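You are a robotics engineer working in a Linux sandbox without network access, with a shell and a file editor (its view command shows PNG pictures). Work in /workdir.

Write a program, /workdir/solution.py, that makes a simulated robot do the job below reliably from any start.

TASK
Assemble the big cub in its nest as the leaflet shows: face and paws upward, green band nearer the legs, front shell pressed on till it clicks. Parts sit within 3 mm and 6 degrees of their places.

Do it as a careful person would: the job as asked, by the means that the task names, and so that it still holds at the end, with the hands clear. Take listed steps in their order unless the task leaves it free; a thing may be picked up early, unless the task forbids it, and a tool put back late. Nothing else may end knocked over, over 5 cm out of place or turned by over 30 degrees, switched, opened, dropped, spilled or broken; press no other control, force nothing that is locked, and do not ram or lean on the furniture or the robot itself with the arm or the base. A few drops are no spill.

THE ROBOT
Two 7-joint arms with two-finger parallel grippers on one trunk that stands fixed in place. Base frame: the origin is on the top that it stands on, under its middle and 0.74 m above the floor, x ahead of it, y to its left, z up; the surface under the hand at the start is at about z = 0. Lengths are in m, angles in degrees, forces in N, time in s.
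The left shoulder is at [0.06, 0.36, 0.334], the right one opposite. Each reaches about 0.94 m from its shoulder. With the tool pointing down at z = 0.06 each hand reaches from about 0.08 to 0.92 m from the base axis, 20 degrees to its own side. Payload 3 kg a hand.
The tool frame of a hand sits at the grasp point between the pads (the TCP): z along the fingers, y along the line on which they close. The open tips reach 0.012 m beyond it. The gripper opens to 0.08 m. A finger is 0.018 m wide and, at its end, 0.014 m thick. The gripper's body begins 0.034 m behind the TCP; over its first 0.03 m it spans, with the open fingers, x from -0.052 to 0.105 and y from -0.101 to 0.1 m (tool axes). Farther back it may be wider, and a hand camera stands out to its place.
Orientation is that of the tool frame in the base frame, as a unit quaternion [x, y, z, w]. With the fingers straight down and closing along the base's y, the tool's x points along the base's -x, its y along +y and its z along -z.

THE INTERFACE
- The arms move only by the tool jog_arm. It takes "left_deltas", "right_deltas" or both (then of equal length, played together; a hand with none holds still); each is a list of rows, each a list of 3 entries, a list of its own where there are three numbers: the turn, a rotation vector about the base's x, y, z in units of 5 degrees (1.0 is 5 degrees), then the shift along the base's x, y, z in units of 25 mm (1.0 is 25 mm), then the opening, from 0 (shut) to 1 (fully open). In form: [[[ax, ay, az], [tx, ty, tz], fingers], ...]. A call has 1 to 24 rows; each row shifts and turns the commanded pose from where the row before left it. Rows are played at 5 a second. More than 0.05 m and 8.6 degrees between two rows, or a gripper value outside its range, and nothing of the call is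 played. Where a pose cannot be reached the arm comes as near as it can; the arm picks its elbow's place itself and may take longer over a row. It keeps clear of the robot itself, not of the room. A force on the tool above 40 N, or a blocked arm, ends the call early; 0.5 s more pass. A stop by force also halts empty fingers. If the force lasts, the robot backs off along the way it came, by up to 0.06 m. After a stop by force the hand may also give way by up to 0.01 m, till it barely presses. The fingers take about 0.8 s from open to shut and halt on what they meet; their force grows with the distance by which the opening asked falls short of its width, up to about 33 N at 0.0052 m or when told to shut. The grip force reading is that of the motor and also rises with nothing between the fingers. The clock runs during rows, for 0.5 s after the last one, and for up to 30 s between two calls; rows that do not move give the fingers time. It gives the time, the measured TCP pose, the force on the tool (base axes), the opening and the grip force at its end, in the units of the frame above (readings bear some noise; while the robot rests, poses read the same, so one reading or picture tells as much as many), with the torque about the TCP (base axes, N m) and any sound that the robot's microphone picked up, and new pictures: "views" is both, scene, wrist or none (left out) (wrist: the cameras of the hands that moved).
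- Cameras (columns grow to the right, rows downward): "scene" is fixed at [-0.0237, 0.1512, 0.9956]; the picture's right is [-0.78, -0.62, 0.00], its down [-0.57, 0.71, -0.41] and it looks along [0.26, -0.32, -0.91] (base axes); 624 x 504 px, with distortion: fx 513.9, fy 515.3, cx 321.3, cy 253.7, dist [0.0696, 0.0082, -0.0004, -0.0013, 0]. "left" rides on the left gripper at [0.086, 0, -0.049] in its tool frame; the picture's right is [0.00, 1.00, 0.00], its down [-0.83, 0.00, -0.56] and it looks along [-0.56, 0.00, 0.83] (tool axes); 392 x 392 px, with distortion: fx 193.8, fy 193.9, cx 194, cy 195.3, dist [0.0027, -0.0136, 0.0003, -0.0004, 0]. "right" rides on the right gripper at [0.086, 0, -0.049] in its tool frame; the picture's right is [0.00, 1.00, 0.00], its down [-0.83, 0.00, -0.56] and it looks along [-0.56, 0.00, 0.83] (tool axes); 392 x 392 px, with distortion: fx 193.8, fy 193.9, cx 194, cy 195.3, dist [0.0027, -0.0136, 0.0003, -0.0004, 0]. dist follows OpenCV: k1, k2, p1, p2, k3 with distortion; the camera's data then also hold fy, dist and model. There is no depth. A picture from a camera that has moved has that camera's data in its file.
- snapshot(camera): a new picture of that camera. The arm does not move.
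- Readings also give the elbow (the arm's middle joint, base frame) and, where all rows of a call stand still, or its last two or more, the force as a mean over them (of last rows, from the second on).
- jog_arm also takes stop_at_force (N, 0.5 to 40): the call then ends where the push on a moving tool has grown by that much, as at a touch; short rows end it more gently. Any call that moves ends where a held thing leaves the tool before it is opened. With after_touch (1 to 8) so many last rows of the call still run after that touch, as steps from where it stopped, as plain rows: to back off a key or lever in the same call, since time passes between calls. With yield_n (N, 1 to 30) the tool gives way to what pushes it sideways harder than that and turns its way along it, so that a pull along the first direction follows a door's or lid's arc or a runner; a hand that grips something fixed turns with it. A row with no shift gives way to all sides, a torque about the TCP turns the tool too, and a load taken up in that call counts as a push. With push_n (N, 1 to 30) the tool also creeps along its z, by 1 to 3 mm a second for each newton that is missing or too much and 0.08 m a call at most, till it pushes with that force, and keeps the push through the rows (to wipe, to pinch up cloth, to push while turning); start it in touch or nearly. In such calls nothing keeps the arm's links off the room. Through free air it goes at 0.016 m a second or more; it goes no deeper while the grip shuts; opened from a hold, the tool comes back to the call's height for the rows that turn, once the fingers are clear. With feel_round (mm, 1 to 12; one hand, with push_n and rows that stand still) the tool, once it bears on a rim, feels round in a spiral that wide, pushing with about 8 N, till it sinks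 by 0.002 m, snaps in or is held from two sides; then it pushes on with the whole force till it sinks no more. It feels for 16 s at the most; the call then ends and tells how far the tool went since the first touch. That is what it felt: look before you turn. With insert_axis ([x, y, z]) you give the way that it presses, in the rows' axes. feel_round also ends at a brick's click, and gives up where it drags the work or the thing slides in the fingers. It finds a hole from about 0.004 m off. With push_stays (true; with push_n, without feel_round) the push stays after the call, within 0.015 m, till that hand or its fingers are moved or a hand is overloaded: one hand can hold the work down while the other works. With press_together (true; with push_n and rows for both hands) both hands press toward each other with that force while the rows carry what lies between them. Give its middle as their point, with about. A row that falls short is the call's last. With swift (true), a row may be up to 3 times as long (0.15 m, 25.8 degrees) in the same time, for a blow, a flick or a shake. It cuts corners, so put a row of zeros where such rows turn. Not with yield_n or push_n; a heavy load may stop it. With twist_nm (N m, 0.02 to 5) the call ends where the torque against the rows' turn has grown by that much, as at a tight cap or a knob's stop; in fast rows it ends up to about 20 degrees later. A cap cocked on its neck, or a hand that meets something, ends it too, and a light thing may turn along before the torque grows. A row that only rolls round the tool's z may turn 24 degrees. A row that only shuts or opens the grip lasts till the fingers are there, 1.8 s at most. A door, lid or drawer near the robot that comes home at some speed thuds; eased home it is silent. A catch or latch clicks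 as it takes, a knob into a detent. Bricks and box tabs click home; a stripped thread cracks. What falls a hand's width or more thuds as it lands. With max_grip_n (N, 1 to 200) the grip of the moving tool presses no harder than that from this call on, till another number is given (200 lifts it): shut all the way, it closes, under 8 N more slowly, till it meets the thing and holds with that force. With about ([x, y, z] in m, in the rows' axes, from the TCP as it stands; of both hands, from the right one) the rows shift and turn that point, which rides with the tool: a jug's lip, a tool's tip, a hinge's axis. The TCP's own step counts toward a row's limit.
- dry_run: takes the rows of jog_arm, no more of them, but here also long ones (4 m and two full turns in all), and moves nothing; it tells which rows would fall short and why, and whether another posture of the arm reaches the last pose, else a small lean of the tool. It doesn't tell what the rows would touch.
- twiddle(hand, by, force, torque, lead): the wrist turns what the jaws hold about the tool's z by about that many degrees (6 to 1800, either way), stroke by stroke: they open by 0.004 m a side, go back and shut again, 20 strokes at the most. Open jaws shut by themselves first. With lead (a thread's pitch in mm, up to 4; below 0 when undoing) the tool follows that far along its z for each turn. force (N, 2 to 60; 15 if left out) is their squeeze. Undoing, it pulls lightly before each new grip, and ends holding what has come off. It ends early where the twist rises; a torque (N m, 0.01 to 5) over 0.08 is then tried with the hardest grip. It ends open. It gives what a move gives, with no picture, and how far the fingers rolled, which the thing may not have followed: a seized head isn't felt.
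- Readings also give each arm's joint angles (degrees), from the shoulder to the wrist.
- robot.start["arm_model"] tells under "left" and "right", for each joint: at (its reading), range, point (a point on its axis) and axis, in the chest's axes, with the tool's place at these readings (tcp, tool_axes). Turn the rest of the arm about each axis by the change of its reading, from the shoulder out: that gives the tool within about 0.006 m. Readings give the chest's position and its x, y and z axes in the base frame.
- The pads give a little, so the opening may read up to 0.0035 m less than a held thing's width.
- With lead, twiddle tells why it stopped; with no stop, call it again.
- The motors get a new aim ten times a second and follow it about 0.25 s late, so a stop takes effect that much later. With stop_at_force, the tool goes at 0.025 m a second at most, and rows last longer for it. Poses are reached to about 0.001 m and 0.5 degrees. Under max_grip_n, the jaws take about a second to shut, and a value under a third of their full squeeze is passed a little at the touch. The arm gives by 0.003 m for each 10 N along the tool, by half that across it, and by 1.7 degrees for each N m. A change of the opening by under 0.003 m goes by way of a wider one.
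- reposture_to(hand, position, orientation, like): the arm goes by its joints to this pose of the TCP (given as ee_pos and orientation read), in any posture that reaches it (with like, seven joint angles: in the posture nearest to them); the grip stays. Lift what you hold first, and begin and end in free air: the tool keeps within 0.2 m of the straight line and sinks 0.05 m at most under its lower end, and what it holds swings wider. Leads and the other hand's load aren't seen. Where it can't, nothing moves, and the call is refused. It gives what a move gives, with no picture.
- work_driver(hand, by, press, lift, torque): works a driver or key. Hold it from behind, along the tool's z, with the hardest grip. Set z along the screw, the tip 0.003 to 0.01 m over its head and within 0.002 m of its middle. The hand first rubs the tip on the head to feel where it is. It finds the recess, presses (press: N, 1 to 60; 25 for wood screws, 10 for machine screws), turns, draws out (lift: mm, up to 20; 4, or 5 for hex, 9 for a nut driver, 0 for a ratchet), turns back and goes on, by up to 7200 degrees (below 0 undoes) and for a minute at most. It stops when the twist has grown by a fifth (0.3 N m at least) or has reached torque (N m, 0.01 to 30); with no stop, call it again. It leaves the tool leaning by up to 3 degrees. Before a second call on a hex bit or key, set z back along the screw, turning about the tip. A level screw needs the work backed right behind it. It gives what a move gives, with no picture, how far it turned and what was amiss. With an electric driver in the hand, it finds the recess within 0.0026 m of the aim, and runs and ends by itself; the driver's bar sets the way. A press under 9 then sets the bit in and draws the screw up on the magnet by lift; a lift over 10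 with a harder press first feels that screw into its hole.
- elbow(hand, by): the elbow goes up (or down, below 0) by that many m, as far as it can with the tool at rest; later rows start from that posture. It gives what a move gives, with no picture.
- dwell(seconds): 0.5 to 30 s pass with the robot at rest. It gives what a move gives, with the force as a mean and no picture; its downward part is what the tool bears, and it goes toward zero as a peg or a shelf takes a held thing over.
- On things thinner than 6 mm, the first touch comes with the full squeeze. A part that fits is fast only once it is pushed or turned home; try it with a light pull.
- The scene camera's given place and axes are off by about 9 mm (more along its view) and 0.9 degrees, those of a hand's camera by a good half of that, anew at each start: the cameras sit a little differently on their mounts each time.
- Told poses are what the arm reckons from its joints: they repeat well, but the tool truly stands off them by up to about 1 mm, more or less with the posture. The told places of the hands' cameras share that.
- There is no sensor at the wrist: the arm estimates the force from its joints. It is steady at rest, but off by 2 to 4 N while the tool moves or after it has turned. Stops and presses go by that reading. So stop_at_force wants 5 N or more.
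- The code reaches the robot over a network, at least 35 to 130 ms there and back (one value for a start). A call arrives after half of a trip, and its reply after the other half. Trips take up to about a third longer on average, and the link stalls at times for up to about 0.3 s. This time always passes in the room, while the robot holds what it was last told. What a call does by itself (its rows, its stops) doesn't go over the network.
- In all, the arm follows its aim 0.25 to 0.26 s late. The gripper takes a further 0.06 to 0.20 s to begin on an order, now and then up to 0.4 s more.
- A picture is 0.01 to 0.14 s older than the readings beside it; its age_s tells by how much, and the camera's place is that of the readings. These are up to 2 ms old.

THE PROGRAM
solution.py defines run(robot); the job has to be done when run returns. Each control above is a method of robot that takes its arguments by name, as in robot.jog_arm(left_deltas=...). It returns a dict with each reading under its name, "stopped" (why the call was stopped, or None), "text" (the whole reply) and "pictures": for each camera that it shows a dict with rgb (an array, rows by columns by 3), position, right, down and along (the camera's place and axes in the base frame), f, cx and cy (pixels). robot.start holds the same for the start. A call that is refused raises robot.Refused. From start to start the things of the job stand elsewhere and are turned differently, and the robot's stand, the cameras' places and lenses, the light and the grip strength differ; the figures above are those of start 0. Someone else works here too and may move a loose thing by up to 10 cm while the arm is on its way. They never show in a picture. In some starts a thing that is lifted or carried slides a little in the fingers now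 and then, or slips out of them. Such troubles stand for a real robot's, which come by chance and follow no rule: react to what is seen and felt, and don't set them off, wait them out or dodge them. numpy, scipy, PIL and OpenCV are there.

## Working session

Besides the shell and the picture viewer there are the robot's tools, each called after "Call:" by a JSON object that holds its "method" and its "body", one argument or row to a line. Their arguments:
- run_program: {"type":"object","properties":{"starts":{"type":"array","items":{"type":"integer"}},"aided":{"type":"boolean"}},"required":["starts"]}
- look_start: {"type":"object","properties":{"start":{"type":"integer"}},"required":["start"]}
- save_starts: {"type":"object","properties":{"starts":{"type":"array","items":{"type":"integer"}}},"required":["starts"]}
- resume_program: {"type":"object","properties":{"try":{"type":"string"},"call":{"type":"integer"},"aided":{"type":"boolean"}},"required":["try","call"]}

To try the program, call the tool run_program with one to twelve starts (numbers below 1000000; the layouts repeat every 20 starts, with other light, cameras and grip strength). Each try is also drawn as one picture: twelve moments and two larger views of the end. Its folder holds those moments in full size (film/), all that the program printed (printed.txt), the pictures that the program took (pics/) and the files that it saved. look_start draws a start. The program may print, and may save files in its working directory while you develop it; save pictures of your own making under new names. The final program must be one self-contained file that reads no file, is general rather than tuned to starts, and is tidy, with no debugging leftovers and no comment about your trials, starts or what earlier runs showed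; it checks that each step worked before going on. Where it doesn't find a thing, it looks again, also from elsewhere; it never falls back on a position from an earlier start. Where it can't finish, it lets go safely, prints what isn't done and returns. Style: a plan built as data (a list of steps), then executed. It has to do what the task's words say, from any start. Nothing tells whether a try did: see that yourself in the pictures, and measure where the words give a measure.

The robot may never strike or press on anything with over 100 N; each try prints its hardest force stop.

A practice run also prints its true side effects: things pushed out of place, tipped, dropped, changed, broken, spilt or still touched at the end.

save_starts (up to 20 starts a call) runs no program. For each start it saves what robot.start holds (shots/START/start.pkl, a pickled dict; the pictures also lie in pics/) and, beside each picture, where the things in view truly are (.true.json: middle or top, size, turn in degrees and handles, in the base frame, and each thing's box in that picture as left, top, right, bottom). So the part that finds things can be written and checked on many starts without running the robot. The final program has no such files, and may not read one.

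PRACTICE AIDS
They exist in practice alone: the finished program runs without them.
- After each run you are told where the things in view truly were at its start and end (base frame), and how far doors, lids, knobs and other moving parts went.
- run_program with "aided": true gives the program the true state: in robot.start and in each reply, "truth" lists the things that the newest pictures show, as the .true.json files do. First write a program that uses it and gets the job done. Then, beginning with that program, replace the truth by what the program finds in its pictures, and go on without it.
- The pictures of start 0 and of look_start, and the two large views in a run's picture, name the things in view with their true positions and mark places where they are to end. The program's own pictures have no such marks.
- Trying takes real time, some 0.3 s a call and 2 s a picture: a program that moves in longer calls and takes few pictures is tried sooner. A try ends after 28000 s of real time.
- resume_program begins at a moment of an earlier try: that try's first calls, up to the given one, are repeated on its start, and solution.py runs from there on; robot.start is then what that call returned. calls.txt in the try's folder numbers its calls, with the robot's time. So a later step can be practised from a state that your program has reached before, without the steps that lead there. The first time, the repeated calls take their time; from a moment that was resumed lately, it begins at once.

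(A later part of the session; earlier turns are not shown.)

```bash
cd /workdir; cat dev/geo.py dev/kin.py dev/room.py dev/hands.py
```

```text
import collections
import contextlib
import copy
import itertools

import cv2
import numpy as np
from scipy import ndimage
from scipy.sparse.csgraph import dijkstra
from scipy.spatial import cKDTree
from scipy.spatial.transform import Rotation

MM = 0.001


# ---------------------------------------------------------------- poses (4 x 4 matrices)

def pose(rot=None, pos=(0, 0, 0)):
    m = np.eye(4)
    if rot is not None:
        m[:3, :3] = rot
    m[:3, 3] = pos
    return m


def turn(axis, degrees):
    return pose(Rotation.from_euler(axis, degrees, degrees=True).as_matrix())


def shift(x=0.0, y=0.0, z=0.0):
    return pose(pos=(x, y, z))


def flat(x, y, yaw, z=0.0):
    return shift(x, y, z) @ turn("z", yaw)


def twist(v):
    """The pose given by a shift (m) and a rotation vector (rad)."""
    return pose(Rotation.from_rotvec(v[3:6]).as_matrix(), v[:3])


def untwist(m):
    return np.r_[m[:3, 3], Rotation.from_matrix(m[:3, :3]).as_rotvec()]


def carried(m):
    """The matrix that carries a twist from the frame m into the frame that m is given in."""
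    out = np.zeros((6, 6))
    out[:3, :3] = out[3:, 3:] = m[:3, :3]
    out[:3, 3:] = np.cross(m[:3, 3], m[:3, :3].T).T
    return out


def inv(m):
    return pose(m[:3, :3].T, -m[:3, :3].T @ m[:3, 3])


def apply(m, points):
    """Points moved by a pose, or by each of many."""
    return np.asarray(points) @ m[:3, :3].T + m[:3, 3] if m.ndim == 2 else \
        points @ np.swapaxes(m[:, :3, :3], 1, 2) + m[:, None, :3, 3]


def yaw_of(m):
    return np.degrees(np.arctan2(m[1, 0], m[0, 0]))


def level(m, z=0.0):
    return flat(m[0, 3], m[1, 3], yaw_of(m), z)


def tilt_of(m):
    return np.degrees(np.arccos(np.clip(m[2, 2], -1, 1)))


def angle_of(m):
    return np.degrees(np.linalg.norm(untwist(m)[3:]))


def ramp(values, low, high):
    return np.clip((values - low) / (high - low), 0, 1)


# ---------------------------------------------------------------- shapes (given in mm)

TABLE, CREAM, RIM, BORE, TAN, BROWN, GREEN, PURPLE, PLATE, MARK, SHADE, OTHER = range(12)
COLOURS = np.array([(54, 75, 92), (190, 178, 142), (225, 212, 172), (55, 52, 40), (160, 122, 80), (55, 40, 34),
                    (32, 98, 55), (120, 60, 165), (62, 64, 62), (185, 190, 180), (140, 130, 104), (0, 0, 0)], float)


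def loft(rings, paint):
    """A surface through closed rings of points; paint is one colour, or one for each strip."""
    rings = np.asarray(rings, float)
    n, m = rings.shape[:2]
    i, j = np.mgrid[:n - 1, :m]
    a, b = i * m + j, i * m + (j + 1) % m
    faces = np.concatenate([np.stack([a, b, b + m], -1), np.stack([a, b + m, a + m], -1)]).reshape(-1, 3)
    paint = np.asarray(paint)
    paint = np.broadcast_to(paint[:, None] if paint.ndim == 1 else paint, (n - 1, m))
    return rings.reshape(-1, 3), faces, np.tile(paint.ravel(), 2)


def oval(x, y, z, a, b=None, yaw=0.0, n=24):
    t = np.linspace(0, 2 * np.pi, n, endpoint=False)
    return apply(flat(x, y, yaw, z), np.c_[a * np.cos(t), (a if b is None else b) * np.sin(t), 0 * t])


def onto_blob(points, x, y, z, a, b, c, along=2.0, across=2.0):
    """Points moved towards or away from the middle of a superellipsoid till they lie on it."""
    d = points - (x, y, z)
    q = np.abs(d / (a, b, c)) + 1e-9
    size = (q[..., 0] ** along + (q[..., 1] ** across + q[..., 2] ** across) ** (along / across)) ** (1 / along)
    return d / size[..., None] + (x, y, z)


def blob(spec, paint=CREAM, n=14):
    u, t = np.meshgrid(np.linspace(0, np.pi, n + 1), np.linspace(0, 2 * np.pi, 2 * n, endpoint=False), indexing="ij")
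    ball = np.stack([np.cos(u), np.sin(u) * np.cos(t), np.sin(u) * np.sin(t)], -1)
    return loft(onto_blob(ball * spec[3:6] + spec[:3], *spec), paint)


def spot(spec, x, y, z, a, b, paint, lean=0.0):
    """A patch of colour on a blob, round the point (x, y, z)."""
    discs = [apply(shift(x, y, z) @ turn("y", lean), oval(0, 0, 0, a * k, b * k, n=16)) for k in (0, 0.5, 1)]
    skin = np.array(spec, float)
    skin[3:6] += 0.15
    return loft(onto_blob(np.array(discs), *skin), paint)


def box(x0, x1, y0, y1, z0, z1, paint):
    corners = np.array([(x0, y0), (x1, y0), (x1, y1), (x0, y1)], float)
    middle = np.tile(corners.mean(0), (4, 1))
    return loft([np.c_[c, [z] * 4] for c, z in ((middle, z0), (corners, z0), (corners, z1), (middle, z1))], paint)


def thinned(points, cell):
    """In each cell of a grid, the point that lies farthest out."""
    points = points[np.argsort(-np.linalg.norm(points - points.mean(0), axis=1))]
    return points[np.unique(np.floor(points / cell), axis=0, return_index=True)[1]]


class Shape:
    def __init__(self, pieces):
        first = np.cumsum([0] + [len(p[0]) for p in pieces])
        self.points = np.concatenate([p[0] for p in pieces]) * MM
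        self.faces = np.concatenate([p[1] + k for p, k in zip(pieces, first)])
        self.paint = np.concatenate([p[2] for p in pieces])
        self.middle = (self.points.min(0) + self.points.max(0)) / 2
        skin = np.concatenate([self.points, self.points[self.faces].mean(1)])
        self.cloud, self.sketch = thinned(skin, 3 * MM), thinned(skin, 9 * MM)

    def shaded(self):
        """The shape as it looks under something that lies on it."""
        other = copy.copy(self)
        other.paint = np.where(np.isin(self.paint, (CREAM, RIM)), SHADE, self.paint)
        return other


# ---------------------------------------------------------------- pictures

class Picture:
    """An undistorted picture, with its camera's told pose."""

    def __init__(self, data):
        self.focal = np.array([data["f"], data.get("fy", data["f"])])
        self.centre = np.array([data["cx"], data["cy"]])
        k = np.array([[self.focal[0], 0, self.centre[0]], [0, self.focal[1], self.centre[1]], [0, 0, 1]])
        self.size = np.array(data["rgb"].shape[1::-1])
        maps = cv2.initUndistortRectifyMap(k, np.array(data.get("dist", [0] * 5), float), None, k,
                                           tuple(self.size), cv2.CV_32FC1)
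        self.rgb = cv2.remap(np.asarray(data["rgb"], np.float32), *maps, cv2.INTER_CUBIC,
                             borderMode=cv2.BORDER_REPLICATE)
        axes = np.stack([data["right"], data["down"], data["along"]], 1)
        self.told = pose(Rotation.from_matrix(axes).as_matrix(), data["position"])

    def project(self, points):
        return points[..., :2] / np.maximum(points[..., 2:], 1e-3) * self.focal + self.centre

    def rays(self, pixels):
        flat_ = (np.asarray(pixels, float) - self.centre) / self.focal
        return np.concatenate([flat_, np.ones(flat_.shape[:-1] + (1,))], -1)

    def sample(self, pixels):
        p = pixels.astype(np.float32)
        return cv2.remap(self.rgb, p[..., 0], p[..., 1], cv2.INTER_CUBIC, borderMode=cv2.BORDER_REPLICATE)

    def window(self, points, margin):
        pixels = self.project(points)
        low = np.clip(np.floor(pixels.min(0) - margin), 0, self.size - 2)
        return low, np.clip(np.ceil(pixels.max(0) + margin), low + 1, self.size - 1)


class Drawing:
    """Shapes as a picture's camera sees them; items are (shape, its pose in the camera's frame)."""

    def __init__(self, picture, items, window, scale):
        self.picture, self.scale, self.origin = picture, scale, window[0]
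        width, height = ((window[1] - window[0]) * scale).astype(int) + 1
        corners = np.concatenate([apply(m, s.points)[s.faces] for s, m in items])
        owner = np.concatenate([np.full(len(s.faces), i) for i, (s, _) in enumerate(items)] + [[-1]])
        paint = np.concatenate([s.paint for s, _ in items] + [[TABLE]])
        normal = np.cross(corners[:, 1] - corners[:, 0], corners[:, 2] - corners[:, 0])
        offset = (normal * corners[:, 0]).sum(1)
        flat_ = (picture.project(corners) - self.origin) * scale
        top = np.clip(np.ceil(flat_[..., 1].min(1)), 0, height).astype(int)
        rows = np.clip(np.ceil(flat_[..., 1].max(1)), 0, height).astype(int) - top
        rows[(corners[..., 2].min(1) < 0.005) | (np.abs(offset) < 1e-16)] = 0
        rows[(flat_[..., 0].max(1) < 0) | (flat_[..., 0].min(1) > width)] = 0
        face, y = spread(top, rows)
        a, b = flat_[face], flat_[face][:, [1, 2, 0]]
        with np.errstate(all="ignore"):
            x = a[..., 0] + (y[:, None] - a[..., 1]) * (b[..., 0] - a[..., 0]) / (b[..., 1] - a[..., 1])
        crosses = (a[..., 1] <= y[:, None]) != (b[..., 1] <= y[:, None])
        left = np.clip(np.ceil(np.where(crosses, x, np.inf).min(1)), 0, width).astype(int)
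        right = np.clip(np.ceil(np.where(crosses, x, -np.inf).max(1)), 0, width).astype(int)
        plane = normal[face] / offset[face, None]
        at_zero = (plane * picture.rays(np.c_[0 * y, y] / scale + self.origin)).sum(1)
        span, x = spread(left, np.maximum(right - left, 0))
        nearness = at_zero[span] + x * (plane[:, 0] / (scale * picture.focal[0]))[span]
        key = np.zeros(width * height, np.int64)
        np.maximum.at(key, y[span] * width + x, (np.clip(nearness * 1e6, 1, 1e9).astype(np.int64) << 20) + face[span])
        key = key.reshape(height, width)
        self.face = np.where(key > 0, key & 0xFFFFF, -1)
        self.depth = 1e6 / np.maximum(key >> 20, 1)
        self.owner, self.paint = owner[self.face], paint[self.face]

    def pixels(self, x, y):
        return np.stack([x, y], -1) / self.scale + self.origin

    def outline(self, wanted, clear=2.0):
        """Points where a colour of a wanted item ends: place, normal in the picture, colours and item."""
        label = self.paint
        found = []
        for dy, dx in ((0, 1), (1, 0)):
            y, x = np.nonzero(label[dy:, dx:] != label[:label.shape[0] - dy, :label.shape[1] - dx])
            keep = (x if dy else y) % self.scale == 0
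            y, x = y[keep], x[keep]
            swap = self.depth[y + dy, x + dx] < self.depth[y, x]
            found.append(np.c_[x + dx * swap, y + dy * swap, x + dx * ~swap, y + dy * ~swap])
        x, y, ox, oy = np.concatenate(found).T
        reach = int(np.ceil(clear * self.scale)) + 2
        keep = np.isin(self.owner[y, x], wanted) & (np.minimum(x, y) > reach)
        keep &= (x < label.shape[1] - reach - 1) & (y < label.shape[0] - reach - 1)
        x, y, ox, oy = x[keep], y[keep], ox[keep], oy[keep]
        inner, outer = label[y, x], label[oy, ox]
        dy, dx = np.mgrid[-self.scale - 1:self.scale + 2, -self.scale - 1:self.scale + 2].reshape(2, -1)
        weight = np.exp(-(dx * dx + dy * dy) / self.scale ** 2)
        normal = sum((same * weight) @ np.c_[dx, dy] for same in (
            label[oy[:, None] + dy, ox[:, None] + dx] == outer[:, None],
            -1.0 * (label[y[:, None] + dy, x[:, None] + dx] == inner[:, None])))
        normal /= np.linalg.norm(normal, axis=1, keepdims=True) + 1e-9
        keep = (inner != OTHER) & (outer != OTHER) & (np.abs((normal * np.c_[ox - x, oy - y]).sum(1)) > 0.65)
        for side, own in ((-1, inner), (1, outer)):
            for far in (0.5, 1.0):
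                step = np.rint(normal * side * far * clear * self.scale).astype(int)
                seen = label[y + step[:, 1], x + step[:, 0]]
                keep &= (seen == own) | (np.isin(seen, (CREAM, RIM)) & np.isin(own, (CREAM, RIM)) & (
                    ~np.isin(inner + outer - own, (CREAM, RIM))))
        place = self.picture.rays(self.pixels((x + ox) / 2, (y + oy) / 2)) * self.depth[y, x, None]
        return dict(place=place[keep], normal=normal[keep], inner=inner[keep], outer=outer[keep],
                    owner=self.owner[y, x][keep], face=self.face[y, x][keep])


def spread(first, count):
    """For runs of whole numbers: each member's run, and the member."""
    run = np.repeat(np.arange(len(count)), count)
    return run, np.arange(len(run)) + (first - (np.cumsum(count) - count))[run]


def find_edges(picture, pixels, normal, inner, outer, reach):
    """How far along each normal the picture changes from the inner colour to the outer, and how strongly."""
    step = 0.25
    u = np.arange(-reach - 2, reach + 2 + step / 2, step)
    contrast = COLOURS[inner] - COLOURS[outer]
    contrast /= np.linalg.norm(contrast, axis=1, keepdims=True)
    along = normal[:, ::-1] * (1, -1)
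    line = pixels[:, None] + u[:, None] * normal[:, None]
    colours = sum(picture.sample(line + k * along[:, None]) for k in (-0.7, 0, 0.7)) / 3
    slope = -ndimage.gaussian_filter1d((colours * contrast[:, None]).sum(2), 0.5 / step, 1, order=1) / step
    peaks = np.zeros_like(slope)
    peaks[:, 1:-1] = np.where((slope[:, 1:-1] >= slope[:, :-2]) & (slope[:, 1:-1] > slope[:, 2:]), slope[:, 1:-1], 0)
    score = np.sqrt(np.maximum(peaks, 0)) * np.exp(-0.5 * (u / reach) ** 2) * (np.abs(u) <= reach)
    best, rows = np.clip(score.argmax(1), 1, len(u) - 2), np.arange(len(pixels))
    before, at, after = (slope[rows, best + k] for k in (-1, 0, 1))
    fraction = np.clip(0.5 * (before - after) / np.minimum(before - 2 * at + after, -1e-6), -0.5, 0.5)
    return u[best] + fraction * step, np.where(score.max(1) > 0, at, 0)
from geo import *


# ---------------------------------------------------------------- the arms and the room

DOWN = turn("y", 180)  # fingers straight down, the hand's camera towards the robot
MOUNT = pose(Rotation.from_matrix([[0, -0.82706, -0.56213], [1, 0, 0], [0, -0.56213, 0.82706]]).as_matrix(),
             (0.086, 0, -0.0488))  # a hand's camera in its tool frame, as told
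FULL_OPENING = 0.08
TIP = 0.012  # how far the fingertips reach beyond the TCP
FOOT_ROOM = 0.045  # the robot lets no wrist or hand come nearer to the foot of an arm

# Balls (x, y, z, radius) that cover the hand, in the tool frame, and one finger, from its pad's face.
HAND_BALLS = np.array([(0, y, z, 0.024) for y in np.linspace(-0.079, 0.079, 7) for z in (-0.057, -0.08)]
                      + [(0.092, 0, -0.069, 0.023), (0.055, 0, -0.087, 0.016), (-0.034, 0, -0.066, 0.025),
                         (0, 0, -0.13, 0.048), (0, 0.065, -0.135, 0.033)])
FINGER_BALLS = np.array([(x, y, z, 0.0045) for x in (-0.0048, 0.0048) for y in (0.004, 0.010) for z in (0.0078, 0)]
                        + [(0, 0.012, -0.011, 0.011), (0, 0.017, -0.026, 0.012)])


def box_gap(points, low, high):
    """Signed distance of points from an upright box."""
    d = np.maximum(np.asarray(low) - points, points - high)
    return np.linalg.norm(np.maximum(d, 0), axis=-1) + np.minimum(d.max(-1), 0)


def post_gap(points, radius, top):
    """Signed distance of points from a cylinder that stands on the origin."""
    side, above = np.hypot(points[..., 0], points[..., 1]) - radius, points[..., 2] - top
    return np.hypot(np.maximum(side, 0), np.maximum(above, 0)) + np.minimum(np.maximum(side, above), 0)


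def mast_gap(points):
    return np.minimum.reduce([post_gap(points, 0.05, 0.07), post_gap(points, 0.02, 2.0),
                              box_gap(points, (-0.09, -0.028, 0.07), (0.06, 0.028, 0.11))])


def ball_gaps(a, ra, b, rb):
    """The least gap between two sets of balls, for each leading index."""
< truncated lines 327-436 >
... 2))})

    def survey(self, without=(), floor=0.0):
        """A function that tells, for sets of balls, how near each set comes to anything but the named things."""
        boxes = [(inv(m), low, high) for name, (m, low, high) in self.boxes.items() if name not in without]
        clouds = [cloud for name, cloud in self.clouds.items() if name not in without]
        tree = cKDTree(np.concatenate(clouds + [[(0, 0, -1)]]))

        def gap(centres, radii):
            gaps = np.minimum.reduce([centres[..., 2] - floor] + [box_gap(apply(m, centres), *size) for m, *size in boxes])
            low = centres[..., 2] - radii < tree.maxes[2] + 0.02
            gaps[low] = np.minimum(gaps[low], tree.query(centres[low], distance_upper_bound=0.08)[0])
            return (gaps - radii).min(-1)
        return gap


LEVERS = np.radians([0.55, 0.55, 0.4, 0.45, 0.25, 0.25, 0.11])  # how far a degree of each joint moves the hand


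def between(a, b, step):
    count = int(np.abs(b - a) @ LEVERS / step) + 2
    return np.linspace(a, b, count)


def find_route(linkage, slack, start, goal, keep_low, rng):
    """Postures that lead from start to goal by straight, clear moves of the joints."""
    ends = np.array([start, goal])
    tools, least = linkage.tool(ends), np.minimum(slack(ends) - 0.001, 0)
    mixes = np.repeat([0, 0.25, 0.5, 0.75, 1], 6)
    seeds = start + mixes[:, None] * (goal - start)
    targets = linkage.tool(seeds)
    upright = np.array([flat(m[0, 3], m[1, 3], yaw_of(m @ DOWN)) @ DOWN for m in targets])
    targets[6:-6] = upright[6:-6]
    targets[:, 2, 3] = np.interp(mixes, (0, 1), tools[:, 2, 3]) + np.tile([0.0, 0.02, 0.04, 0.08, 0.16, 0.28], 5)
    nodes, verdicts = ends, {}
    for count in (60, 200, 400, 0):
        found, reached = linkage.solve(targets, seeds, 15)
        found = found[reached]
        nodes = np.concatenate([nodes, found[slack(found) > 0]]) if len(found) else nodes
        lengths = (np.abs(nodes[:, None] - nodes) / ([1] * 6 + [2])).max(2) + 0.1 * np.abs(nodes[:, None] - nodes).sum(2)
        heights = linkage.tool(nodes)[:, 2, 3]
        costs = (lengths + 15) * (1 + (heights[:, None] + heights) * (10 if keep_low else 0.5))
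        for _ in range(150):
            for (i, j), clear in verdicts.items():
                costs[i, j] = costs[j, i] = costs[i, j] if clear else 0
            before = dijkstra(costs, indices=0, return_predecessors=True)[1]
            if before[1] < 0:
                break
            path = [1]
            while path[0] != 0:
                path.insert(0, before[path[0]])
            for i, j in zip(path, path[1:]):
                if (i, j) not in verdicts:
                    line = between(nodes[i], nodes[j], 0.012)
                    away = np.abs(line[:, None] - ends) @ LEVERS
                    allowed = (least * np.clip(1.5 - away / 0.06, 0, 1)).min(1)
                    verdicts[i, j] = verdicts[j, i] = bool((slack(line[2::5]) >= allowed[2::5]).all()
                                                           if len(line) > 9 else True) and (slack(line) >= allowed).all()
                if not verdicts[i, j]:
                    break
            else:
                return nodes[path]
        seeds = start + rng.uniform(0, 1, (count, 1)) * (goal - start) + rng.normal(0, count ** 0.5 * 2, (count, 7))
        seeds = np.clip(seeds, *linkage.limits.T)
        targets = np.array([flat(np.clip(m[0, 3], 0.05, 0.35), m[1, 3], yaw_of(m @ DOWN), rng.uniform(0.08, 0.5)) @ DOWN
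                            for m in linkage.tool(seeds)]) if count else None
    raise Trouble("found no clear route for the arm")
from room import *


# ---------------------------------------------------------------- the hands

def white_balance(rgb):
    """Gains that give the table its usual colour."""
    gains = np.ones(3)
    for _ in range(2):
        r, g, b = np.moveaxis(rgb * gains, 2, 0)
        table = (b > 1.25 * r) & (g > 30)
        gains = COLOURS[TABLE] / np.median(rgb[table], 0) if table.any() else gains
    return gains.astype(np.float32)


class Look(Picture):
    """A picture from a hand's camera, with what the hand itself hides in it."""

    def __init__(self, data, hand):
        super().__init__(data)
        self.hand, self.tool = hand, self.told @ inv(MOUNT)
        self.fingers = [(finger_shape(hand.read("opening")), self.tool)]
        if hand.balance is None:
            hand.balance = white_balance(self.rgb)
        self.rgb *= hand.balance

    @property
    def eye(self):
        return self.told @ self.hand.correction

    def read_at(self, image, points):
        """An image's values where points of the room show in it; 0 beyond its border."""
        pixels = np.rint(self.project(apply(inv(self.eye), points))).astype(int)
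        x, y = np.moveaxis(np.clip(pixels, -1, self.size) + 1, -1, 0)
        return np.pad(image, 1)[y, x]

    def point_at(self, pixel, height):
        ray = self.eye[:3, :3] @ self.rays(pixel)
        return self.eye[:3, 3] + ray * (height - self.eye[2, 3]) / min(ray[2], -1e-3)

    def paints(self, items=()):
        """The colour that each pixel has if only the fingers and these shapes are on the table."""
        items = [(shape, inv(self.eye) @ place) for shape, place in [*items, *self.fingers]]
        return Drawing(self, items, (np.zeros(2), self.size - 1), 1).paint


class Hand:
    """One arm: where it is, where it may go, and its moves."""

    CLEAR = 0.008  # the room that a moving hand leaves round itself

    def __init__(self, robot, side, readings, room):
        self.robot, self.side, self.readings, self.room = robot, side, readings, room
        self.linkage = Linkage(robot.start, side)
        self.other = None
        self.aim, self.opening = self.tool, FULL_OPENING  # as last ordered
        self.correction = np.eye(4)  # from the camera's told pose to its true one
        self.balance = None
        self.heard = ""  # all sounds since this was last cleared
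        self.load = np.zeros((0, 3))  # points of what it holds, in the tool frame
        self.rng = np.random.default_rng(0)
        self.home = shift(0.3, 0.36 if side == "left" else -0.36, 0.5) @ DOWN
        self.home_posture = self.linkage.solve(self.home, [0, -55, 0, 140, 0, 95, 0])[0][0]

    def read(self, name):
        return np.array(self.readings[f"{self.side}_{name}"])

    @property
    def tool(self):
        return pose(Rotation.from_quat(self.read("orientation")).as_matrix(), self.read("ee_pos"))

    @property
    def posture(self):
        return self.read("joint angles")

    def call(self, control, **arguments):
        try:
            reply = getattr(self.robot, control)(**arguments)
        except self.robot.Refused as refusal:
            raise Trouble(f"the robot refused {control}: {refusal}") from refusal
        self.readings.update(reply)
        self.heard += str(reply.get("heard") or "")
        return reply

    def look(self):
        return Look(self.call("snapshot", camera=self.side)["pictures"][self.side], self)

    # -- where it may go

    def tool_slack(self, gap, tools, opening, load, margin):
        """How much more room than they need the hand, the fingers and the load have at these tool poses."""
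        fingers = np.concatenate([FINGER_BALLS * (1, side, 1, 1) + (0, side * opening / 2, 0, 0) for side in (1, -1)])
        small = np.concatenate([fingers, np.c_[load, 0 * load[:, 0]]])
        centres, palm = apply(tools, small[:, :3]), apply(tools, HAND_BALLS[:, :3])
        feet = np.concatenate([self.linkage.foot, self.other.linkage.foot])
        whole, radii = np.concatenate([centres, palm], 1), np.r_[small[:, 3], HAND_BALLS[:, 3]]
        return np.minimum.reduce([gap(centres, small[:, 3]) - margin, gap(palm, HAND_BALLS[:, 3]) - 0.005,
                                  (mast_gap(whole) - radii).min(1),
                                  ball_gaps(whole, radii, feet[:, :3], feet[:, 3]) - FOOT_ROOM])

    def arm_slack(self, gap, postures, other_posture):
        """The same for the arm's links, and the tool's poses."""
        tools, balls = self.linkage.body(postures)
        links = (self.linkage.link >= 2) & (self.linkage.link < 7)
        return np.minimum(gap(balls[:, links], self.linkage.radii[links]) - 0.012,
                          self.linkage.own_gap(balls, self.other.linkage, other_posture)), tools

    def follow(self, gap, chains, seeds):
        """For chains of tool poses, each begun near its seed: the first posture, its cost and the least slack."""
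        kin, cost, least, first = self.linkage, 0, 1, None
        for k in range(chains.shape[1]):
            found, reached = kin.solve(chains[:, k], seeds, 12 if k else 25)
            slack = np.where(reached, self.arm_slack(gap, found, self.other.home_posture)[0], -1)
            spare = np.minimum(found - kin.limits[:, 0], kin.limits[:, 1] - found)
            own = 1500 * np.maximum(0.045 - slack, 0) + 2 * np.maximum((10, 10, 10, 6, 10, 10, 12) - spare, 0).sum(1)
            own += np.maximum(np.abs(found - seeds).max(1) - 20, 0) if k else 0
            cost, least = cost + own / chains.shape[1], np.minimum(least, slack)
            seeds, first = found, found if first is None else first
        return first, cost + 0.2 * np.abs(first[:, [2, 4]]).sum(1) + 0.01 * np.abs(first - self.posture).sum(1), least

    def postures_for(self, chains):
        """For each chain of tool poses the best posture to begin it in, and its cost (infinite where none will do)."""
        chains, tries, kin, gap = np.array(chains), 24, self.linkage, self.room.survey()
        reach = chains[:, 0, :2, 3] - kin.pivots[0, :2]
        seeds = np.tile([0.0, 10, 0, 150, 0, 25, 0], (len(chains), tries, 1))
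        seeds[..., 2] = np.r_[0, 0, self.rng.uniform(-80, 80, tries - 2)]
        seeds[..., 0] = np.degrees(np.arctan2(reach[:, 1:], reach[:, :1])) * kin.axes[0, 2] - seeds[..., 2]
        seeds[..., 4] = np.r_[[0] * 14, self.rng.uniform(-160, 160, tries - 14)]
        seeds[..., 6] = np.tile([-130, 40], tries // 2)
        rows = np.arange(len(chains))[:, None]
        for scatter in (20, 8, 0):
            first, cost, least = self.follow(gap, np.repeat(chains, tries, 0), seeds.reshape(-1, 7))
            first, cost = first.reshape(-1, tries, 7), (cost + 1000 * (least <= 0)).reshape(-1, tries)
            best = np.argsort(cost, 1)[:, :4]
            seeds = np.tile(first[rows, best], (1, tries // 4, 1))
            seeds[:, 4:] += self.rng.normal(0, scatter, seeds[:, 4:].shape)
        return seeds[:, 0], np.where(cost.min(1) < 1000, cost.min(1), np.inf)

    # -- moves

    def travel(self, aim, posture):
        """Goes through free air, by a planned route, to a tool pose in the given posture."""
        gap = self.room.survey(floor=0.03)

        def slack(postures):
            links, tools = self.arm_slack(gap, postures, self.other.posture)
            return np.minimum(links - 0.02, self.tool_slack(gap, tools, float(self.read("opening")), self.load, self.CLEAR))

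        route = find_route(self.linkage, slack, self.posture, posture, len(self.load) > 0, self.rng)
        stops = [stop for a, b in zip(route, route[1:]) for stop in np.linspace(
            a, b, int((np.abs(b - a) / ([45] * 6 + [200])).max()) + 2)[1:]]
        for stop, tool in zip(stops, [*self.linkage.tool(stops)[:-1], aim]):
            reply = self.call("reposture_to", hand=self.side, position=tool[:3, 3].tolist(), like=stop.tolist(),
                              orientation=Rotation.from_matrix(tool[:3, :3]).as_quat().tolist())
            self.aim = self.tool if reply["stopped"] else tool
            astray = np.abs(self.posture - stop).max() > 12 and (tool is not aim or self.arm_slack(
                gap, self.posture, self.other.posture)[0] < 0.01)
            if reply["stopped"] or astray:
                raise Trouble(f"the {self.side} arm left its route: {reply['stopped'] or 'it took another posture'}")

    def go(self, aims, extra_costs=0):
        """Travels to the cheapest of some tool poses that it can get to."""
        aims, gap = np.array(aims), self.room.survey()
        free = self.tool_slack(gap, aims, self.opening, self.load, self.CLEAR) > 0
        if free.any():
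            postures, costs = self.postures_for(aims[free, None])
            costs = costs + np.broadcast_to(extra_costs, free.shape)[free]
            for best in np.argsort(costs)[:min(3, np.isfinite(costs).sum())]:
                try:
                    return self.travel(aims[free][best], postures[best])
                except Trouble as trouble:
                    print(trouble)
        raise Trouble(f"the {self.side} hand could not get where it should")

    @property
    def parked(self):
        return np.linalg.norm(self.tool[:3, 3] - self.home[:3, 3]) < 0.07

    def park(self):
        if not self.parked:
            self.go([shift(x, 0, z) @ self.home for x, z in ((0, 0), (-0.02, 0.04), (0.03, -0.04))], (0, 50, 50))

    def gaze(self, eye, target, opening=0.0):
        """A picture taken from one point towards another."""
        along = np.subtract(target, eye) / np.linalg.norm(np.subtract(target, eye))
        right = np.cross((1, 0, 0), along)
        right /= np.linalg.norm(right)
        camera = pose(np.stack([right, np.cross(along, right), along], 1), eye)
        rolls = np.array([0, 25, -25, 55, -55, 90, -90, 135, -135, 180])
        self.other.park()
        if opening != self.opening:
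            self.glide(opening=opening)
        self.go([camera @ turn("z", roll) @ inv(MOUNT) for roll in rolls], 0.5 * np.abs(rolls))
        self.glide()
        return self.look()

    def rows(self, aim, step):
        offset = aim[:3, 3] - self.aim[:3, 3]
        spin = Rotation.from_matrix(aim[:3, :3] @ self.aim[:3, :3].T).as_rotvec(degrees=True)
        count = min(int(max(np.linalg.norm(offset) / step, np.linalg.norm(spin) / 6)) + 1, 20)
        return [[(spin / 5 / count).tolist(), (offset / 0.025 / count).tolist(), self.opening / FULL_OPENING]] * count

    def glide(self, aim=None, opening=None, step=0.015, rest=0, **options):
        """A short straight move, then some rows at rest. Tells why it was stopped, if it was."""
        aim = self.aim if aim is None else aim
        self.opening = self.opening if opening is None else float(min(opening, FULL_OPENING))
        rows = self.rows(aim, step) + self.rows(self.aim, step) * rest
        stopped = self.call("jog_arm", **{f"{self.side}_deltas": rows}, views="none", **options)["stopped"]
        self.aim = self.tool if stopped else aim
        return stopped

    def bear_down(self, top, depths):
        """Goes down from a pose step by step, and gives after each step the force that the tool has met."""
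        idle = self.read("ft_force")[2]
        for depth in depths:
            self.glide(shift(z=-depth) @ top, step=0.004, rest=2)
            yield self.read("ft_force")[2] - idle
```

```bash
cd /workdir; sed -n 275,400p dev/job.py
```

```text
                for play, cost in ((0.014, 0), (0.009, 15), (0.005, 40)):
                    opening = min(grasp.width + play, FULL_OPENING)
                    if hand.tool_slack(gap, chain, opening, no_load, spare).min() > 0:
                        clear.append(grasp.varied(opening=opening, cost=grasp.cost + cost))
                        chains.append(chain)
                        break
            found += [grasp.varied(posture=posture, cost=grasp.cost + cost) for grasp, posture, cost
                      in zip(clear, *hand.postures_for(chains) if chains else ((), ())) if np.isfinite(cost)]
        return found

    def cheapest(self, grasps, *visits):
        """The best of some grasps that is usable for all these visits, as for the last; None if there is none."""
        grasps = [grasp.varied(cost=grasp.cost + 70 * self.failures[grasp.key]) for grasp in grasps]
        grasps, found = sorted(grasps, key=lambda g: g.cost), []
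        for first in range(0, len(grasps), 16):
            batch = grasps[first:first + 16]
            if any(grasp.cost < batch[0].cost + 50 * len(visits) for grasp in found):
                break
            for visit in visits:
                batch = self.usable(batch, *visit)
            found += batch
        return min(found, key=lambda g: g.cost, default=None)

    def direct_grasp(self, part, name):
        """The best grasp that takes a part to its seat."""
        grasps = [grasp.varied(seats=True) for grasp in grasps_of(part, part.kind.holds, self.hands.values())
                  if grasp.frame[2, 2] < -0.6 and abs(grasp.frame[2, 1]) < 0.15 and self.failures[grasp.key] < 2]
        return self.cheapest(grasps, (self.seat(name), CARRY), (part.place, HOVER, [part]))

    def best_roll(self, part):
        """The best way to roll a fallen limb where it lies."""
        if part.kind.barrel and tilt_of(part.place) > 45 and part.bulk[2] < 0.012 and abs(part.place[2, 0]) < 0.2:
            gap, sketch = self.room.survey([part], floor=-1), part.kind.shape.sketch
            rolls = [roll for roll, swept in rolls_of(part, self.hands.values())
                     if gap(apply(swept, sketch), 0 * sketch[:, 0]).min() > 0.004 and self.failures[roll.key] < 3]
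            ends = [roll.varied(frame=roll.frame @ shift(y=roll.stroke), stroke=-roll.stroke) for roll in rolls]
            rolls = [end.varied(frame=end.frame @ shift(y=end.stroke), stroke=-end.stroke)
                     for end in self.usable(ends, part.place, HOVER, [part])]
            return self.cheapest(rolls, (part.place, HOVER, [part]))

    def any_grasp(self, part):
        """The best grasp to take a part elsewhere, and to turn it over if it is upside down."""
        grasps = [grasp.varied(cost=grasp.cost + min(cost for _, cost in poises(part.kind, grasp)))
                  for grasp in grasps_of(part, part.kind.any_holds, self.hands.values())]
        return self.cheapest(grasps, (part.place, HOVER, [part]))

    def choose(self, name):
        """The loose part to take next and the grasp for it: one for this seat, unless another lies in the nest."""
        kind = SEATS[name][0]
        strays = [part for part in self.loose if nest_gap(self.nest, part.bulk) < 0]
        parts = strays or [part for part in self.loose if part.kind is kind]
        for way in (lambda part: part.kind is kind and self.direct_grasp(part, name), self.best_roll, self.any_grasp):
            options = [(part, grasp) for part in parts if (grasp := way(part))]
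            if options:
                return min(options, key=lambda option: option[1].cost)
        raise Trouble(f"found no {(parts[0].kind if parts else kind).name} that a hand can take")

    # -- taking a part

    def hover(self, part, grasp):
        """Goes over a part and gives a picture of it."""
        hand, self.trying = grasp.hand, grasp.key
        hand.other.park()
        hand.glide(opening=grasp.opening)
        hand.travel(shift(z=HOVER) @ part.place @ grasp.frame, grasp.posture)
        hand.glide(opening=grasp.width + 0.03, rest=1)
        return hand.look()

    def grip(self, part, grasp):
        """Goes down round a part and shuts the fingers on it."""
        hand, kind, aim = grasp.hand, part.kind, part.place @ grasp.frame
        if hand.glide(shift(z=0.02) @ aim, opening=grasp.opening) or hand.glide(aim, step=0.004, stop_at_force=12):
            raise Trouble(f"the fingers met something on their way to the {kind.name}")
        look = hand.look()
        fit = Fit(look, kind.shape, part.place, spreads(2, 2, 0.5, 1, 1, 3), self.scene(part), 6, grasp.pinch)
        if grasp.seats and (fit.match < 0.45 or not alike(part, fit.place, 0.004, 8)):
            raise Trouble(f"the {kind.name} is not between the fingers")
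        part.place = fit.place if fit.match > 0.45 else part.place
        aside = (inv(look.tool) @ part.place @ grasp.pinch)[1, 3]
        if abs(aside) > 0.4 * MM:
            hand.glide(hand.aim @ shift(y=aside), rest=1)
        hand.glide(opening=0, max_grip_n=GRIP_FORCE, rest=2)
        grasp.frame = inv(part.place) @ hand.tool
        grasp.frame = grasp.frame @ shift(y=(inv(grasp.frame) @ grasp.pinch)[1, 3])
        swings = [grasp.pinch @ turn("z", a) @ inv(grasp.pinch) for a in ((0,) if grasp.seats else (0, -30, 30))]
        hand.load = apply(inv(grasp.frame) @ np.array(swings), kind.shape.sketch).reshape(-1, 3)
        self.unlist(part)
        self.held, self.grasp = part, grasp
        self.check_grip()

    def unlist(self, part):
        self.loose = [other for other in self.loose if other is not part]
        self.fitted = {name: other for name, other in self.fitted.items() if other is not part}
        self.update_room()

    def fetch(self, name):
        before, grasp = self.choose(name)
        look = self.hover(before, grasp)
        self.notice(look)
        part = min(self.loose, key=lambda p: np.linalg.norm(p.bulk - before.bulk), default=None)
        if part is None or part.kind is not before.kind or not alike(part, before.place, 0.012, 15):
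            self.trying = None
            raise Trouble(f"the {before.kind.name} is not as it was last seen")
        fit = Fit(look, part.kind.shape, part.place, spreads(2, 2, 0.5, 1, 1, 3), self.scene(part), 6, grasp.pinch)
        if fit.seen > 40 and fit.match < (0.65 if part.doubt else 0.4):
            self.unlist(part)
            self.study(part.bulk)
            raise Trouble(f"the {part.kind.name} does not lie as it seemed to")
        if grasp.stroke:
            return self.roll(part, grasp)
        self.grip(part, grasp)
        grasp.hand.glide(shift(z=HOVER) @ grasp.hand.aim, step=0.008, rest=1)
        self.check_grip()
        if grasp.seats:
            self.gauge(grasp.hand.look(), settling=True)

    def roll(self, part, grasp):
        """Lays the shut fingertips on a fallen limb and draws them across it."""
        hand, aim = grasp.hand, part.place @ grasp.frame
        hand.glide(shift(z=0.02) @ aim, opening=0, rest=3)
        if hand.glide(shift(z=0.004) @ aim, step=0.004, rest=2, stop_at_force=12):
            raise Trouble(f"the fingers met something on their way to the {part.kind.name}")
        if any(force > 4 for force in hand.bear_down(aim, np.r_[-1:6] * MM)):
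            hand.glide(hand.aim @ shift(0, grasp.stroke, 0.001), step=0.003, rest=2)
        self.unlist(part)
        self.last_seen.append(part.bulk)
```

```bash
cd /workdir; sed -n 38,124p dev/kin.py; sed -n 1,32p dev/room.py; cat dev/see.py
```

```text
def ball_gaps(a, ra, b, rb):
    """The least gap between two sets of balls, for each leading index."""
    d = (a * a).sum(-1)[..., :, None] + (b * b).sum(-1)[..., None, :] - 2 * a @ np.swapaxes(b, -1, -2)
    return (np.sqrt(np.maximum(d, 0)) - ra[:, None] - rb).min((-1, -2))


class Linkage:
    """One arm's kinematics. Postures are arrays of seven joint angles in degrees, many at a time."""

    def __init__(self, start, side):
        model = start["arm_model"][side]
        chest = pose(np.array(start["chest axes"]).T, start["chest position"])
        self.at, self.limits = np.array(model["at"]), np.array(model["range"]) + (3, -3)
        self.pivots, self.axes = apply(chest, model["point"]), np.array(model["axis"]) @ chest[:3, :3].T
        self.axes /= np.linalg.norm(self.axes, axis=1, keepdims=True)
        self.tool_at = pose(Rotation.from_quat(start[side + "_orientation"]).as_matrix(), start[side + "_ee_pos"])
        self.cross = np.cross(np.eye(3), self.axes[:, None])
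        shoulder, upper, elbow, wrist, flange = self.pivots[[0, 2, 3, 4, 6]]
        across, up = self.axes[[1, 3, 5]], np.array([0, 0, 1.0])
        fore = self.axes[4] * np.sign(self.axes[4] @ (wrist - elbow))
        foot = shoulder * (1, 1, 0)
        balls = [(0, foot + d, r) for d, r in (((0, 0, 0.04), 0.076), ((-0.05, 0, 0.02), 0.088),
                                                ((-0.09, 0, 0.02), 0.07), ((0, 0, 0.12), 0.064))]
        balls += [(1, shoulder - up * d, 0.06) for d in (0.14, 0.07)]
        balls += [(1, shoulder + across[0] * d, 0.06) for d in (-0.07, 0, 0.07)]
        balls += [(2, shoulder + (upper - shoulder) * k, 0.06) for k in (0.25, 0.45, 0.65)]
        balls += [(3, (shoulder + 5 * upper + 6 * elbow) / 12, 0.06)]
        balls += [(3, elbow + across[1] * d, 0.058) for d in (-0.055, 0, 0.055)]
        balls += [(5, wrist - fore * d + across[2] * e, r) for d, e, r in (
            (0.31, 0, 0.06), (0.24, 0, 0.058), (0.18, 0.045, 0.048), (0.12, 0.08, 0.036), (0.06, 0.09, 0.038),
            (0, 0.078, 0.052), (0, 0.01, 0.054))]
        balls += [(6, flange - self.tool_at[:3, 2] * d, 0.048) for d in (0.09, 0.14)]
        balls += [(7, apply(self.tool_at, b[:3]), b[3]) for b in HAND_BALLS]
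        self.link, self.balls, self.radii = (np.array(v) for v in zip(*balls))
        self.foot = np.c_[self.balls, self.radii][self.link == 0]

    def frames(self, postures):
        """How each link has moved from its place at the start."""
        a = np.radians(np.atleast_2d(postures) - self.at)[..., None, None]
        steps = np.tile(np.eye(4), (len(a), 7, 1, 1))
        steps[..., :3, :3] += np.sin(a) * self.cross + (1 - np.cos(a)) * (self.cross @ self.cross)
        steps[..., :3, 3] = self.pivots - (steps[..., :3, :3] @ self.pivots[..., None])[..., 0]
        out = np.tile(np.eye(4), (len(a), 8, 1, 1))
        for i in range(7):
            out[:, i + 1] = out[:, i] @ steps[:, i]
        return out

    def tool(self, postures):
        return self.frames(postures)[:, 7] @ self.tool_at

    def body(self, postures):
        """The tool's poses and the centres of the balls that cover the arm."""
        frames = self.frames(postures)
        own = frames[:, self.link]
        return frames[:, 7] @ self.tool_at, (own[..., :3, :3] @ self.balls[..., None])[..., 0] + own[..., :3, 3]

    def solve(self, targets, seeds, rounds=30):
        """From each seed a posture that reaches its target, and whether it does."""
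        q = np.clip(np.atleast_2d(seeds), *self.limits.T).astype(float)
        for _ in range(rounds + 1):
            frames = self.frames(q)
            tool = frames[:, 7] @ self.tool_at
            spin = Rotation.from_matrix(targets[..., :3, :3] @ np.swapaxes(tool[:, :3, :3], 1, 2)).as_rotvec()
            error = np.c_[targets[..., :3, 3] - tool[:, :3, 3], 0.3 * spin]
            reached = np.linalg.norm(error, axis=1) < 5e-4
            if reached.all():
                break
            axes = (frames[:, :7, :3, :3] @ self.axes[..., None])[..., 0]
            pivots = (frames[:, :7, :3, :3] @ self.pivots[..., None])[..., 0] + frames[:, :7, :3, 3]
            jac = np.concatenate([np.cross(axes, tool[:, None, :3, 3] - pivots), 0.3 * axes], 2)
            for _ in range(2):
                step = (jac @ np.linalg.solve(np.swapaxes(jac, 1, 2) @ jac + 2e-4 * np.eye(6), error[..., None]))[..., 0]
                jac[((q <= self.limits[:, 0]) & (step < 0)) | ((q >= self.limits[:, 1]) & (step > 0))] = 0
            step *= np.minimum(1, 0.5 / (np.abs(step).max(1, keepdims=True) + 1e-9))
            q = np.clip(q + np.degrees(step) * ~reached[:, None], *self.limits.T)
        return q, reached

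    def own_gap(self, balls, other, other_posture):
        """How clear postures are of the arm's own root, of the mast and of the other arm."""
        root, moving = self.link <= 2, self.link >= 2
        far = (self.link >= 6) | ((self.link == 5) & (np.linalg.norm(self.balls - self.pivots[4], axis=1) < 0.13))
        feet = np.concatenate([self.foot, other.foot])
        return np.minimum.reduce([
            ball_gaps(balls[:, far], self.radii[far], balls[:, root], self.radii[root]),
            ball_gaps(balls[:, far], self.radii[far], feet[:, :3], feet[:, 3] + FOOT_ROOM) + 0.02,
            ball_gaps(balls[:, moving], self.radii[moving], other.body(other_posture)[1][0], other.radii),
            (mast_gap(balls[:, moving]) - self.radii[moving]).min(1)])
from kin import *
from shapes import *


class Trouble(Exception):
    """Something did not go as it should; the step may be tried again."""


class Room:
    """What the arms must keep off: the table, boxes (pose, low corner, high corner) and clouds of points."""

    def __init__(self):
        self.boxes = {"side wall": (np.eye(4), (-1, 0.56, -1), (2, 2, 2)),
                      "other work": (np.eye(4), (-1, -2, -1), (2, -0.45, 0.1)),
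                      "parts not seen yet": (np.eye(4), (-1, -2, -1), (2, 2, 0.05))}
        self.clouds = {}
        self.set_leaflet(shift(0.29), 2.0)

    def set_leaflet(self, place, half_width):
        """The leaflet, by the middle of its lower edge, and what stands behind and beside it."""
        edge = place[0, 3]
        self.boxes.update({"leaflet": (place @ turn("y", LEAFLET_LEAN), (0, -half_width, 0), (0.1, half_width, 0.315)),
                           "other leaflet": (shift(edge - 0.02) @ turn("y", LEAFLET_LEAN), (0, -2, 0), (0.3, -0.36, 0.315)),
                           "shelves": (np.eye(4), (edge + 0.13, -2, 0.34), (2, 2, 2)),
                           "back wall": (np.eye(4), (edge + 0.23, -2, -1), (2, 2, 2))})

    def survey(self, without=(), floor=0.0):
        """A function that tells, for sets of balls, how near each set comes to anything but the named things."""
        boxes = [(inv(m), low, high) for name, (m, low, high) in self.boxes.items() if name not in without]
        clouds = [cloud for name, cloud in self.clouds.items() if name not in without]
        tree = cKDTree(np.concatenate(clouds + [[(0, 0, -1)]]))

from hands import *


# ---------------------------------------------------------------- fitting shapes to pictures

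TRUST = np.ones((OTHER + 1, OTHER + 1))  # how much an edge between two colours counts
for pair, trust in (((BORE, TABLE), 0), ((BORE, PLATE), 0), ((BORE, MARK), 0), ((PLATE, TABLE), 0), ((CREAM, MARK), 0),
                    ((RIM, MARK), 0), ((RIM, CREAM), 0.3), ((PURPLE, CREAM), 0.3), ((PURPLE, TABLE), 0.3),
                    ((CREAM, SHADE), 0.4), ((TAN, SHADE), 0)):
    TRUST[pair] = TRUST[pair[::-1]] = trust
JITTER = np.diag([0.15 * MM] * 3 + [0.0007] * 3 + [0.08]) ** 2  # of one picture: shift, turn and bloom (pixels)


def spreads(along, across, up, roll, pitch, yaw):
    """How far a guess may be off in its own frame, given in mm and degrees."""
    return np.r_[np.array([along, across, up]) * MM, np.radians([roll, pitch, yaw])]


def compare(look, shape, place, others, reach):
    """Normal equations for the twist, in the camera's frame, that lays a shape's outline on the picture's edges.

    Also gives how much of the outline is to be seen and how much of it lies on an edge, in pixels."""
    view = inv(look.eye)
    items = [(s, view @ m) for s, m in [(shape, place), *others, *look.fingers]]
    edge = Drawing(look, items, look.window(apply(items[0][1], shape.points), 8), 3).outline([0], 1.5)
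    trust = TRUST[edge["inner"], edge["outer"]] * ramp(edge["place"][:, 2], 0.055, 0.075)
    if not trust.any():
        return np.zeros((6, 6)), np.zeros(6), np.zeros(2)
    at, inner, outer, normal = (edge[k][trust > 0] for k in ("place", "inner", "outer", "normal"))
    offset, strength = find_edges(look, look.project(at), normal, inner, outer, reach)
    bloom = np.sign(COLOURS[inner].sum(1) - COLOURS[outer].sum(1))
    normal = normal * look.focal
    slope = np.c_[normal, -(normal * at[:, :2]).sum(1) / at[:, 2]] / at[:, 2:]
    jacobian, error, trust = np.c_[slope, np.cross(at, slope), bloom], offset - 0.12 * bloom, trust[trust > 0]
    weight = trust * np.clip(strength / 15, 0, 1) / (1 + (error / (0.2 * reach)) ** 2) / 0.36
    normals = jacobian.T @ (jacobian * weight[:, None])
    soften = np.linalg.inv(np.eye(7) + normals @ JITTER)
    return ((soften @ normals)[:6, :6], (soften @ jacobian.T @ (weight * error))[:6],
            np.array([trust.sum(), trust @ ((np.abs(error) < 0.8) & (strength > 4))]))


class Fit:
    """The pose in which a shape best explains a picture, or a list of pictures.

    The guess's spread, and the nudge with which the search begins, are taken about a frame of the shape."""

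    def __init__(self, looks, shape, guess, spread, others=(), reach=3.0, about=np.eye(4), nudge=np.eye(4)):
        scaled = carried(inv(about)) / np.asarray(spread)[:, None]
        self.place, prior = guess @ about @ nudge @ inv(about), scaled.T @ scaled
        for reach in np.geomspace(reach, 1.5, int(2.5 + 2.5 * np.log(reach))):
            normals, pull, counts = prior, -prior @ untwist(inv(guess) @ self.place), 0
            for look in looks if isinstance(looks, list) else [looks]:
                a, b, count = compare(look, shape, self.place, others, reach)
                carry = carried(inv(look.eye) @ self.place)
                normals, pull, counts = normals + carry.T @ a @ carry, pull + carry.T @ b, counts + count
            self.place = self.place @ twist(np.linalg.solve(normals, pull))
        self.seen, self.match = counts[0], counts[1] / (counts[0] + 10)


def best_fit(enough, fits):
    """The first of some fits whose match is good enough, or else the best."""
    best = None
    for fit in fits:
        best = fit if best is None or fit.match > best.match + 0.04 else best
        if best.match > enough:
            break
    return best


def calibrate(hand, sightings):
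    """From pictures of the nest, each with the pose fitted to it: how the hand's camera truly sits, and the nest."""
    views = [(look, inv(look.eye) @ place, *compare(look, NEST, place, (), 1.5)[:2])
             for look, place in sightings]
    prior = np.diag(np.r_[spreads(5, 5, 12, 0.7, 0.7, 0.7), spreads(50, 50, 0.01, 0.01, 0.01, 20)] ** -2.0)
    guess = nest = level(sightings[-1][1])
    for _ in range(4):
        normals, pull = prior.copy(), -prior @ np.r_[untwist(hand.correction), untwist(inv(guess) @ nest)]
        for look, fitted, a, b in views:
            expected = inv(look.eye) @ nest
            carry = np.c_[-np.eye(6), carried(expected)]
            normals += carry.T @ a @ carry
            pull += carry.T @ (b + a @ untwist(fitted @ inv(expected)))
        step = np.linalg.solve(normals, pull)
        hand.correction, nest = hand.correction @ twist(step[:6]), nest @ twist(step[6:])
    return nest
```

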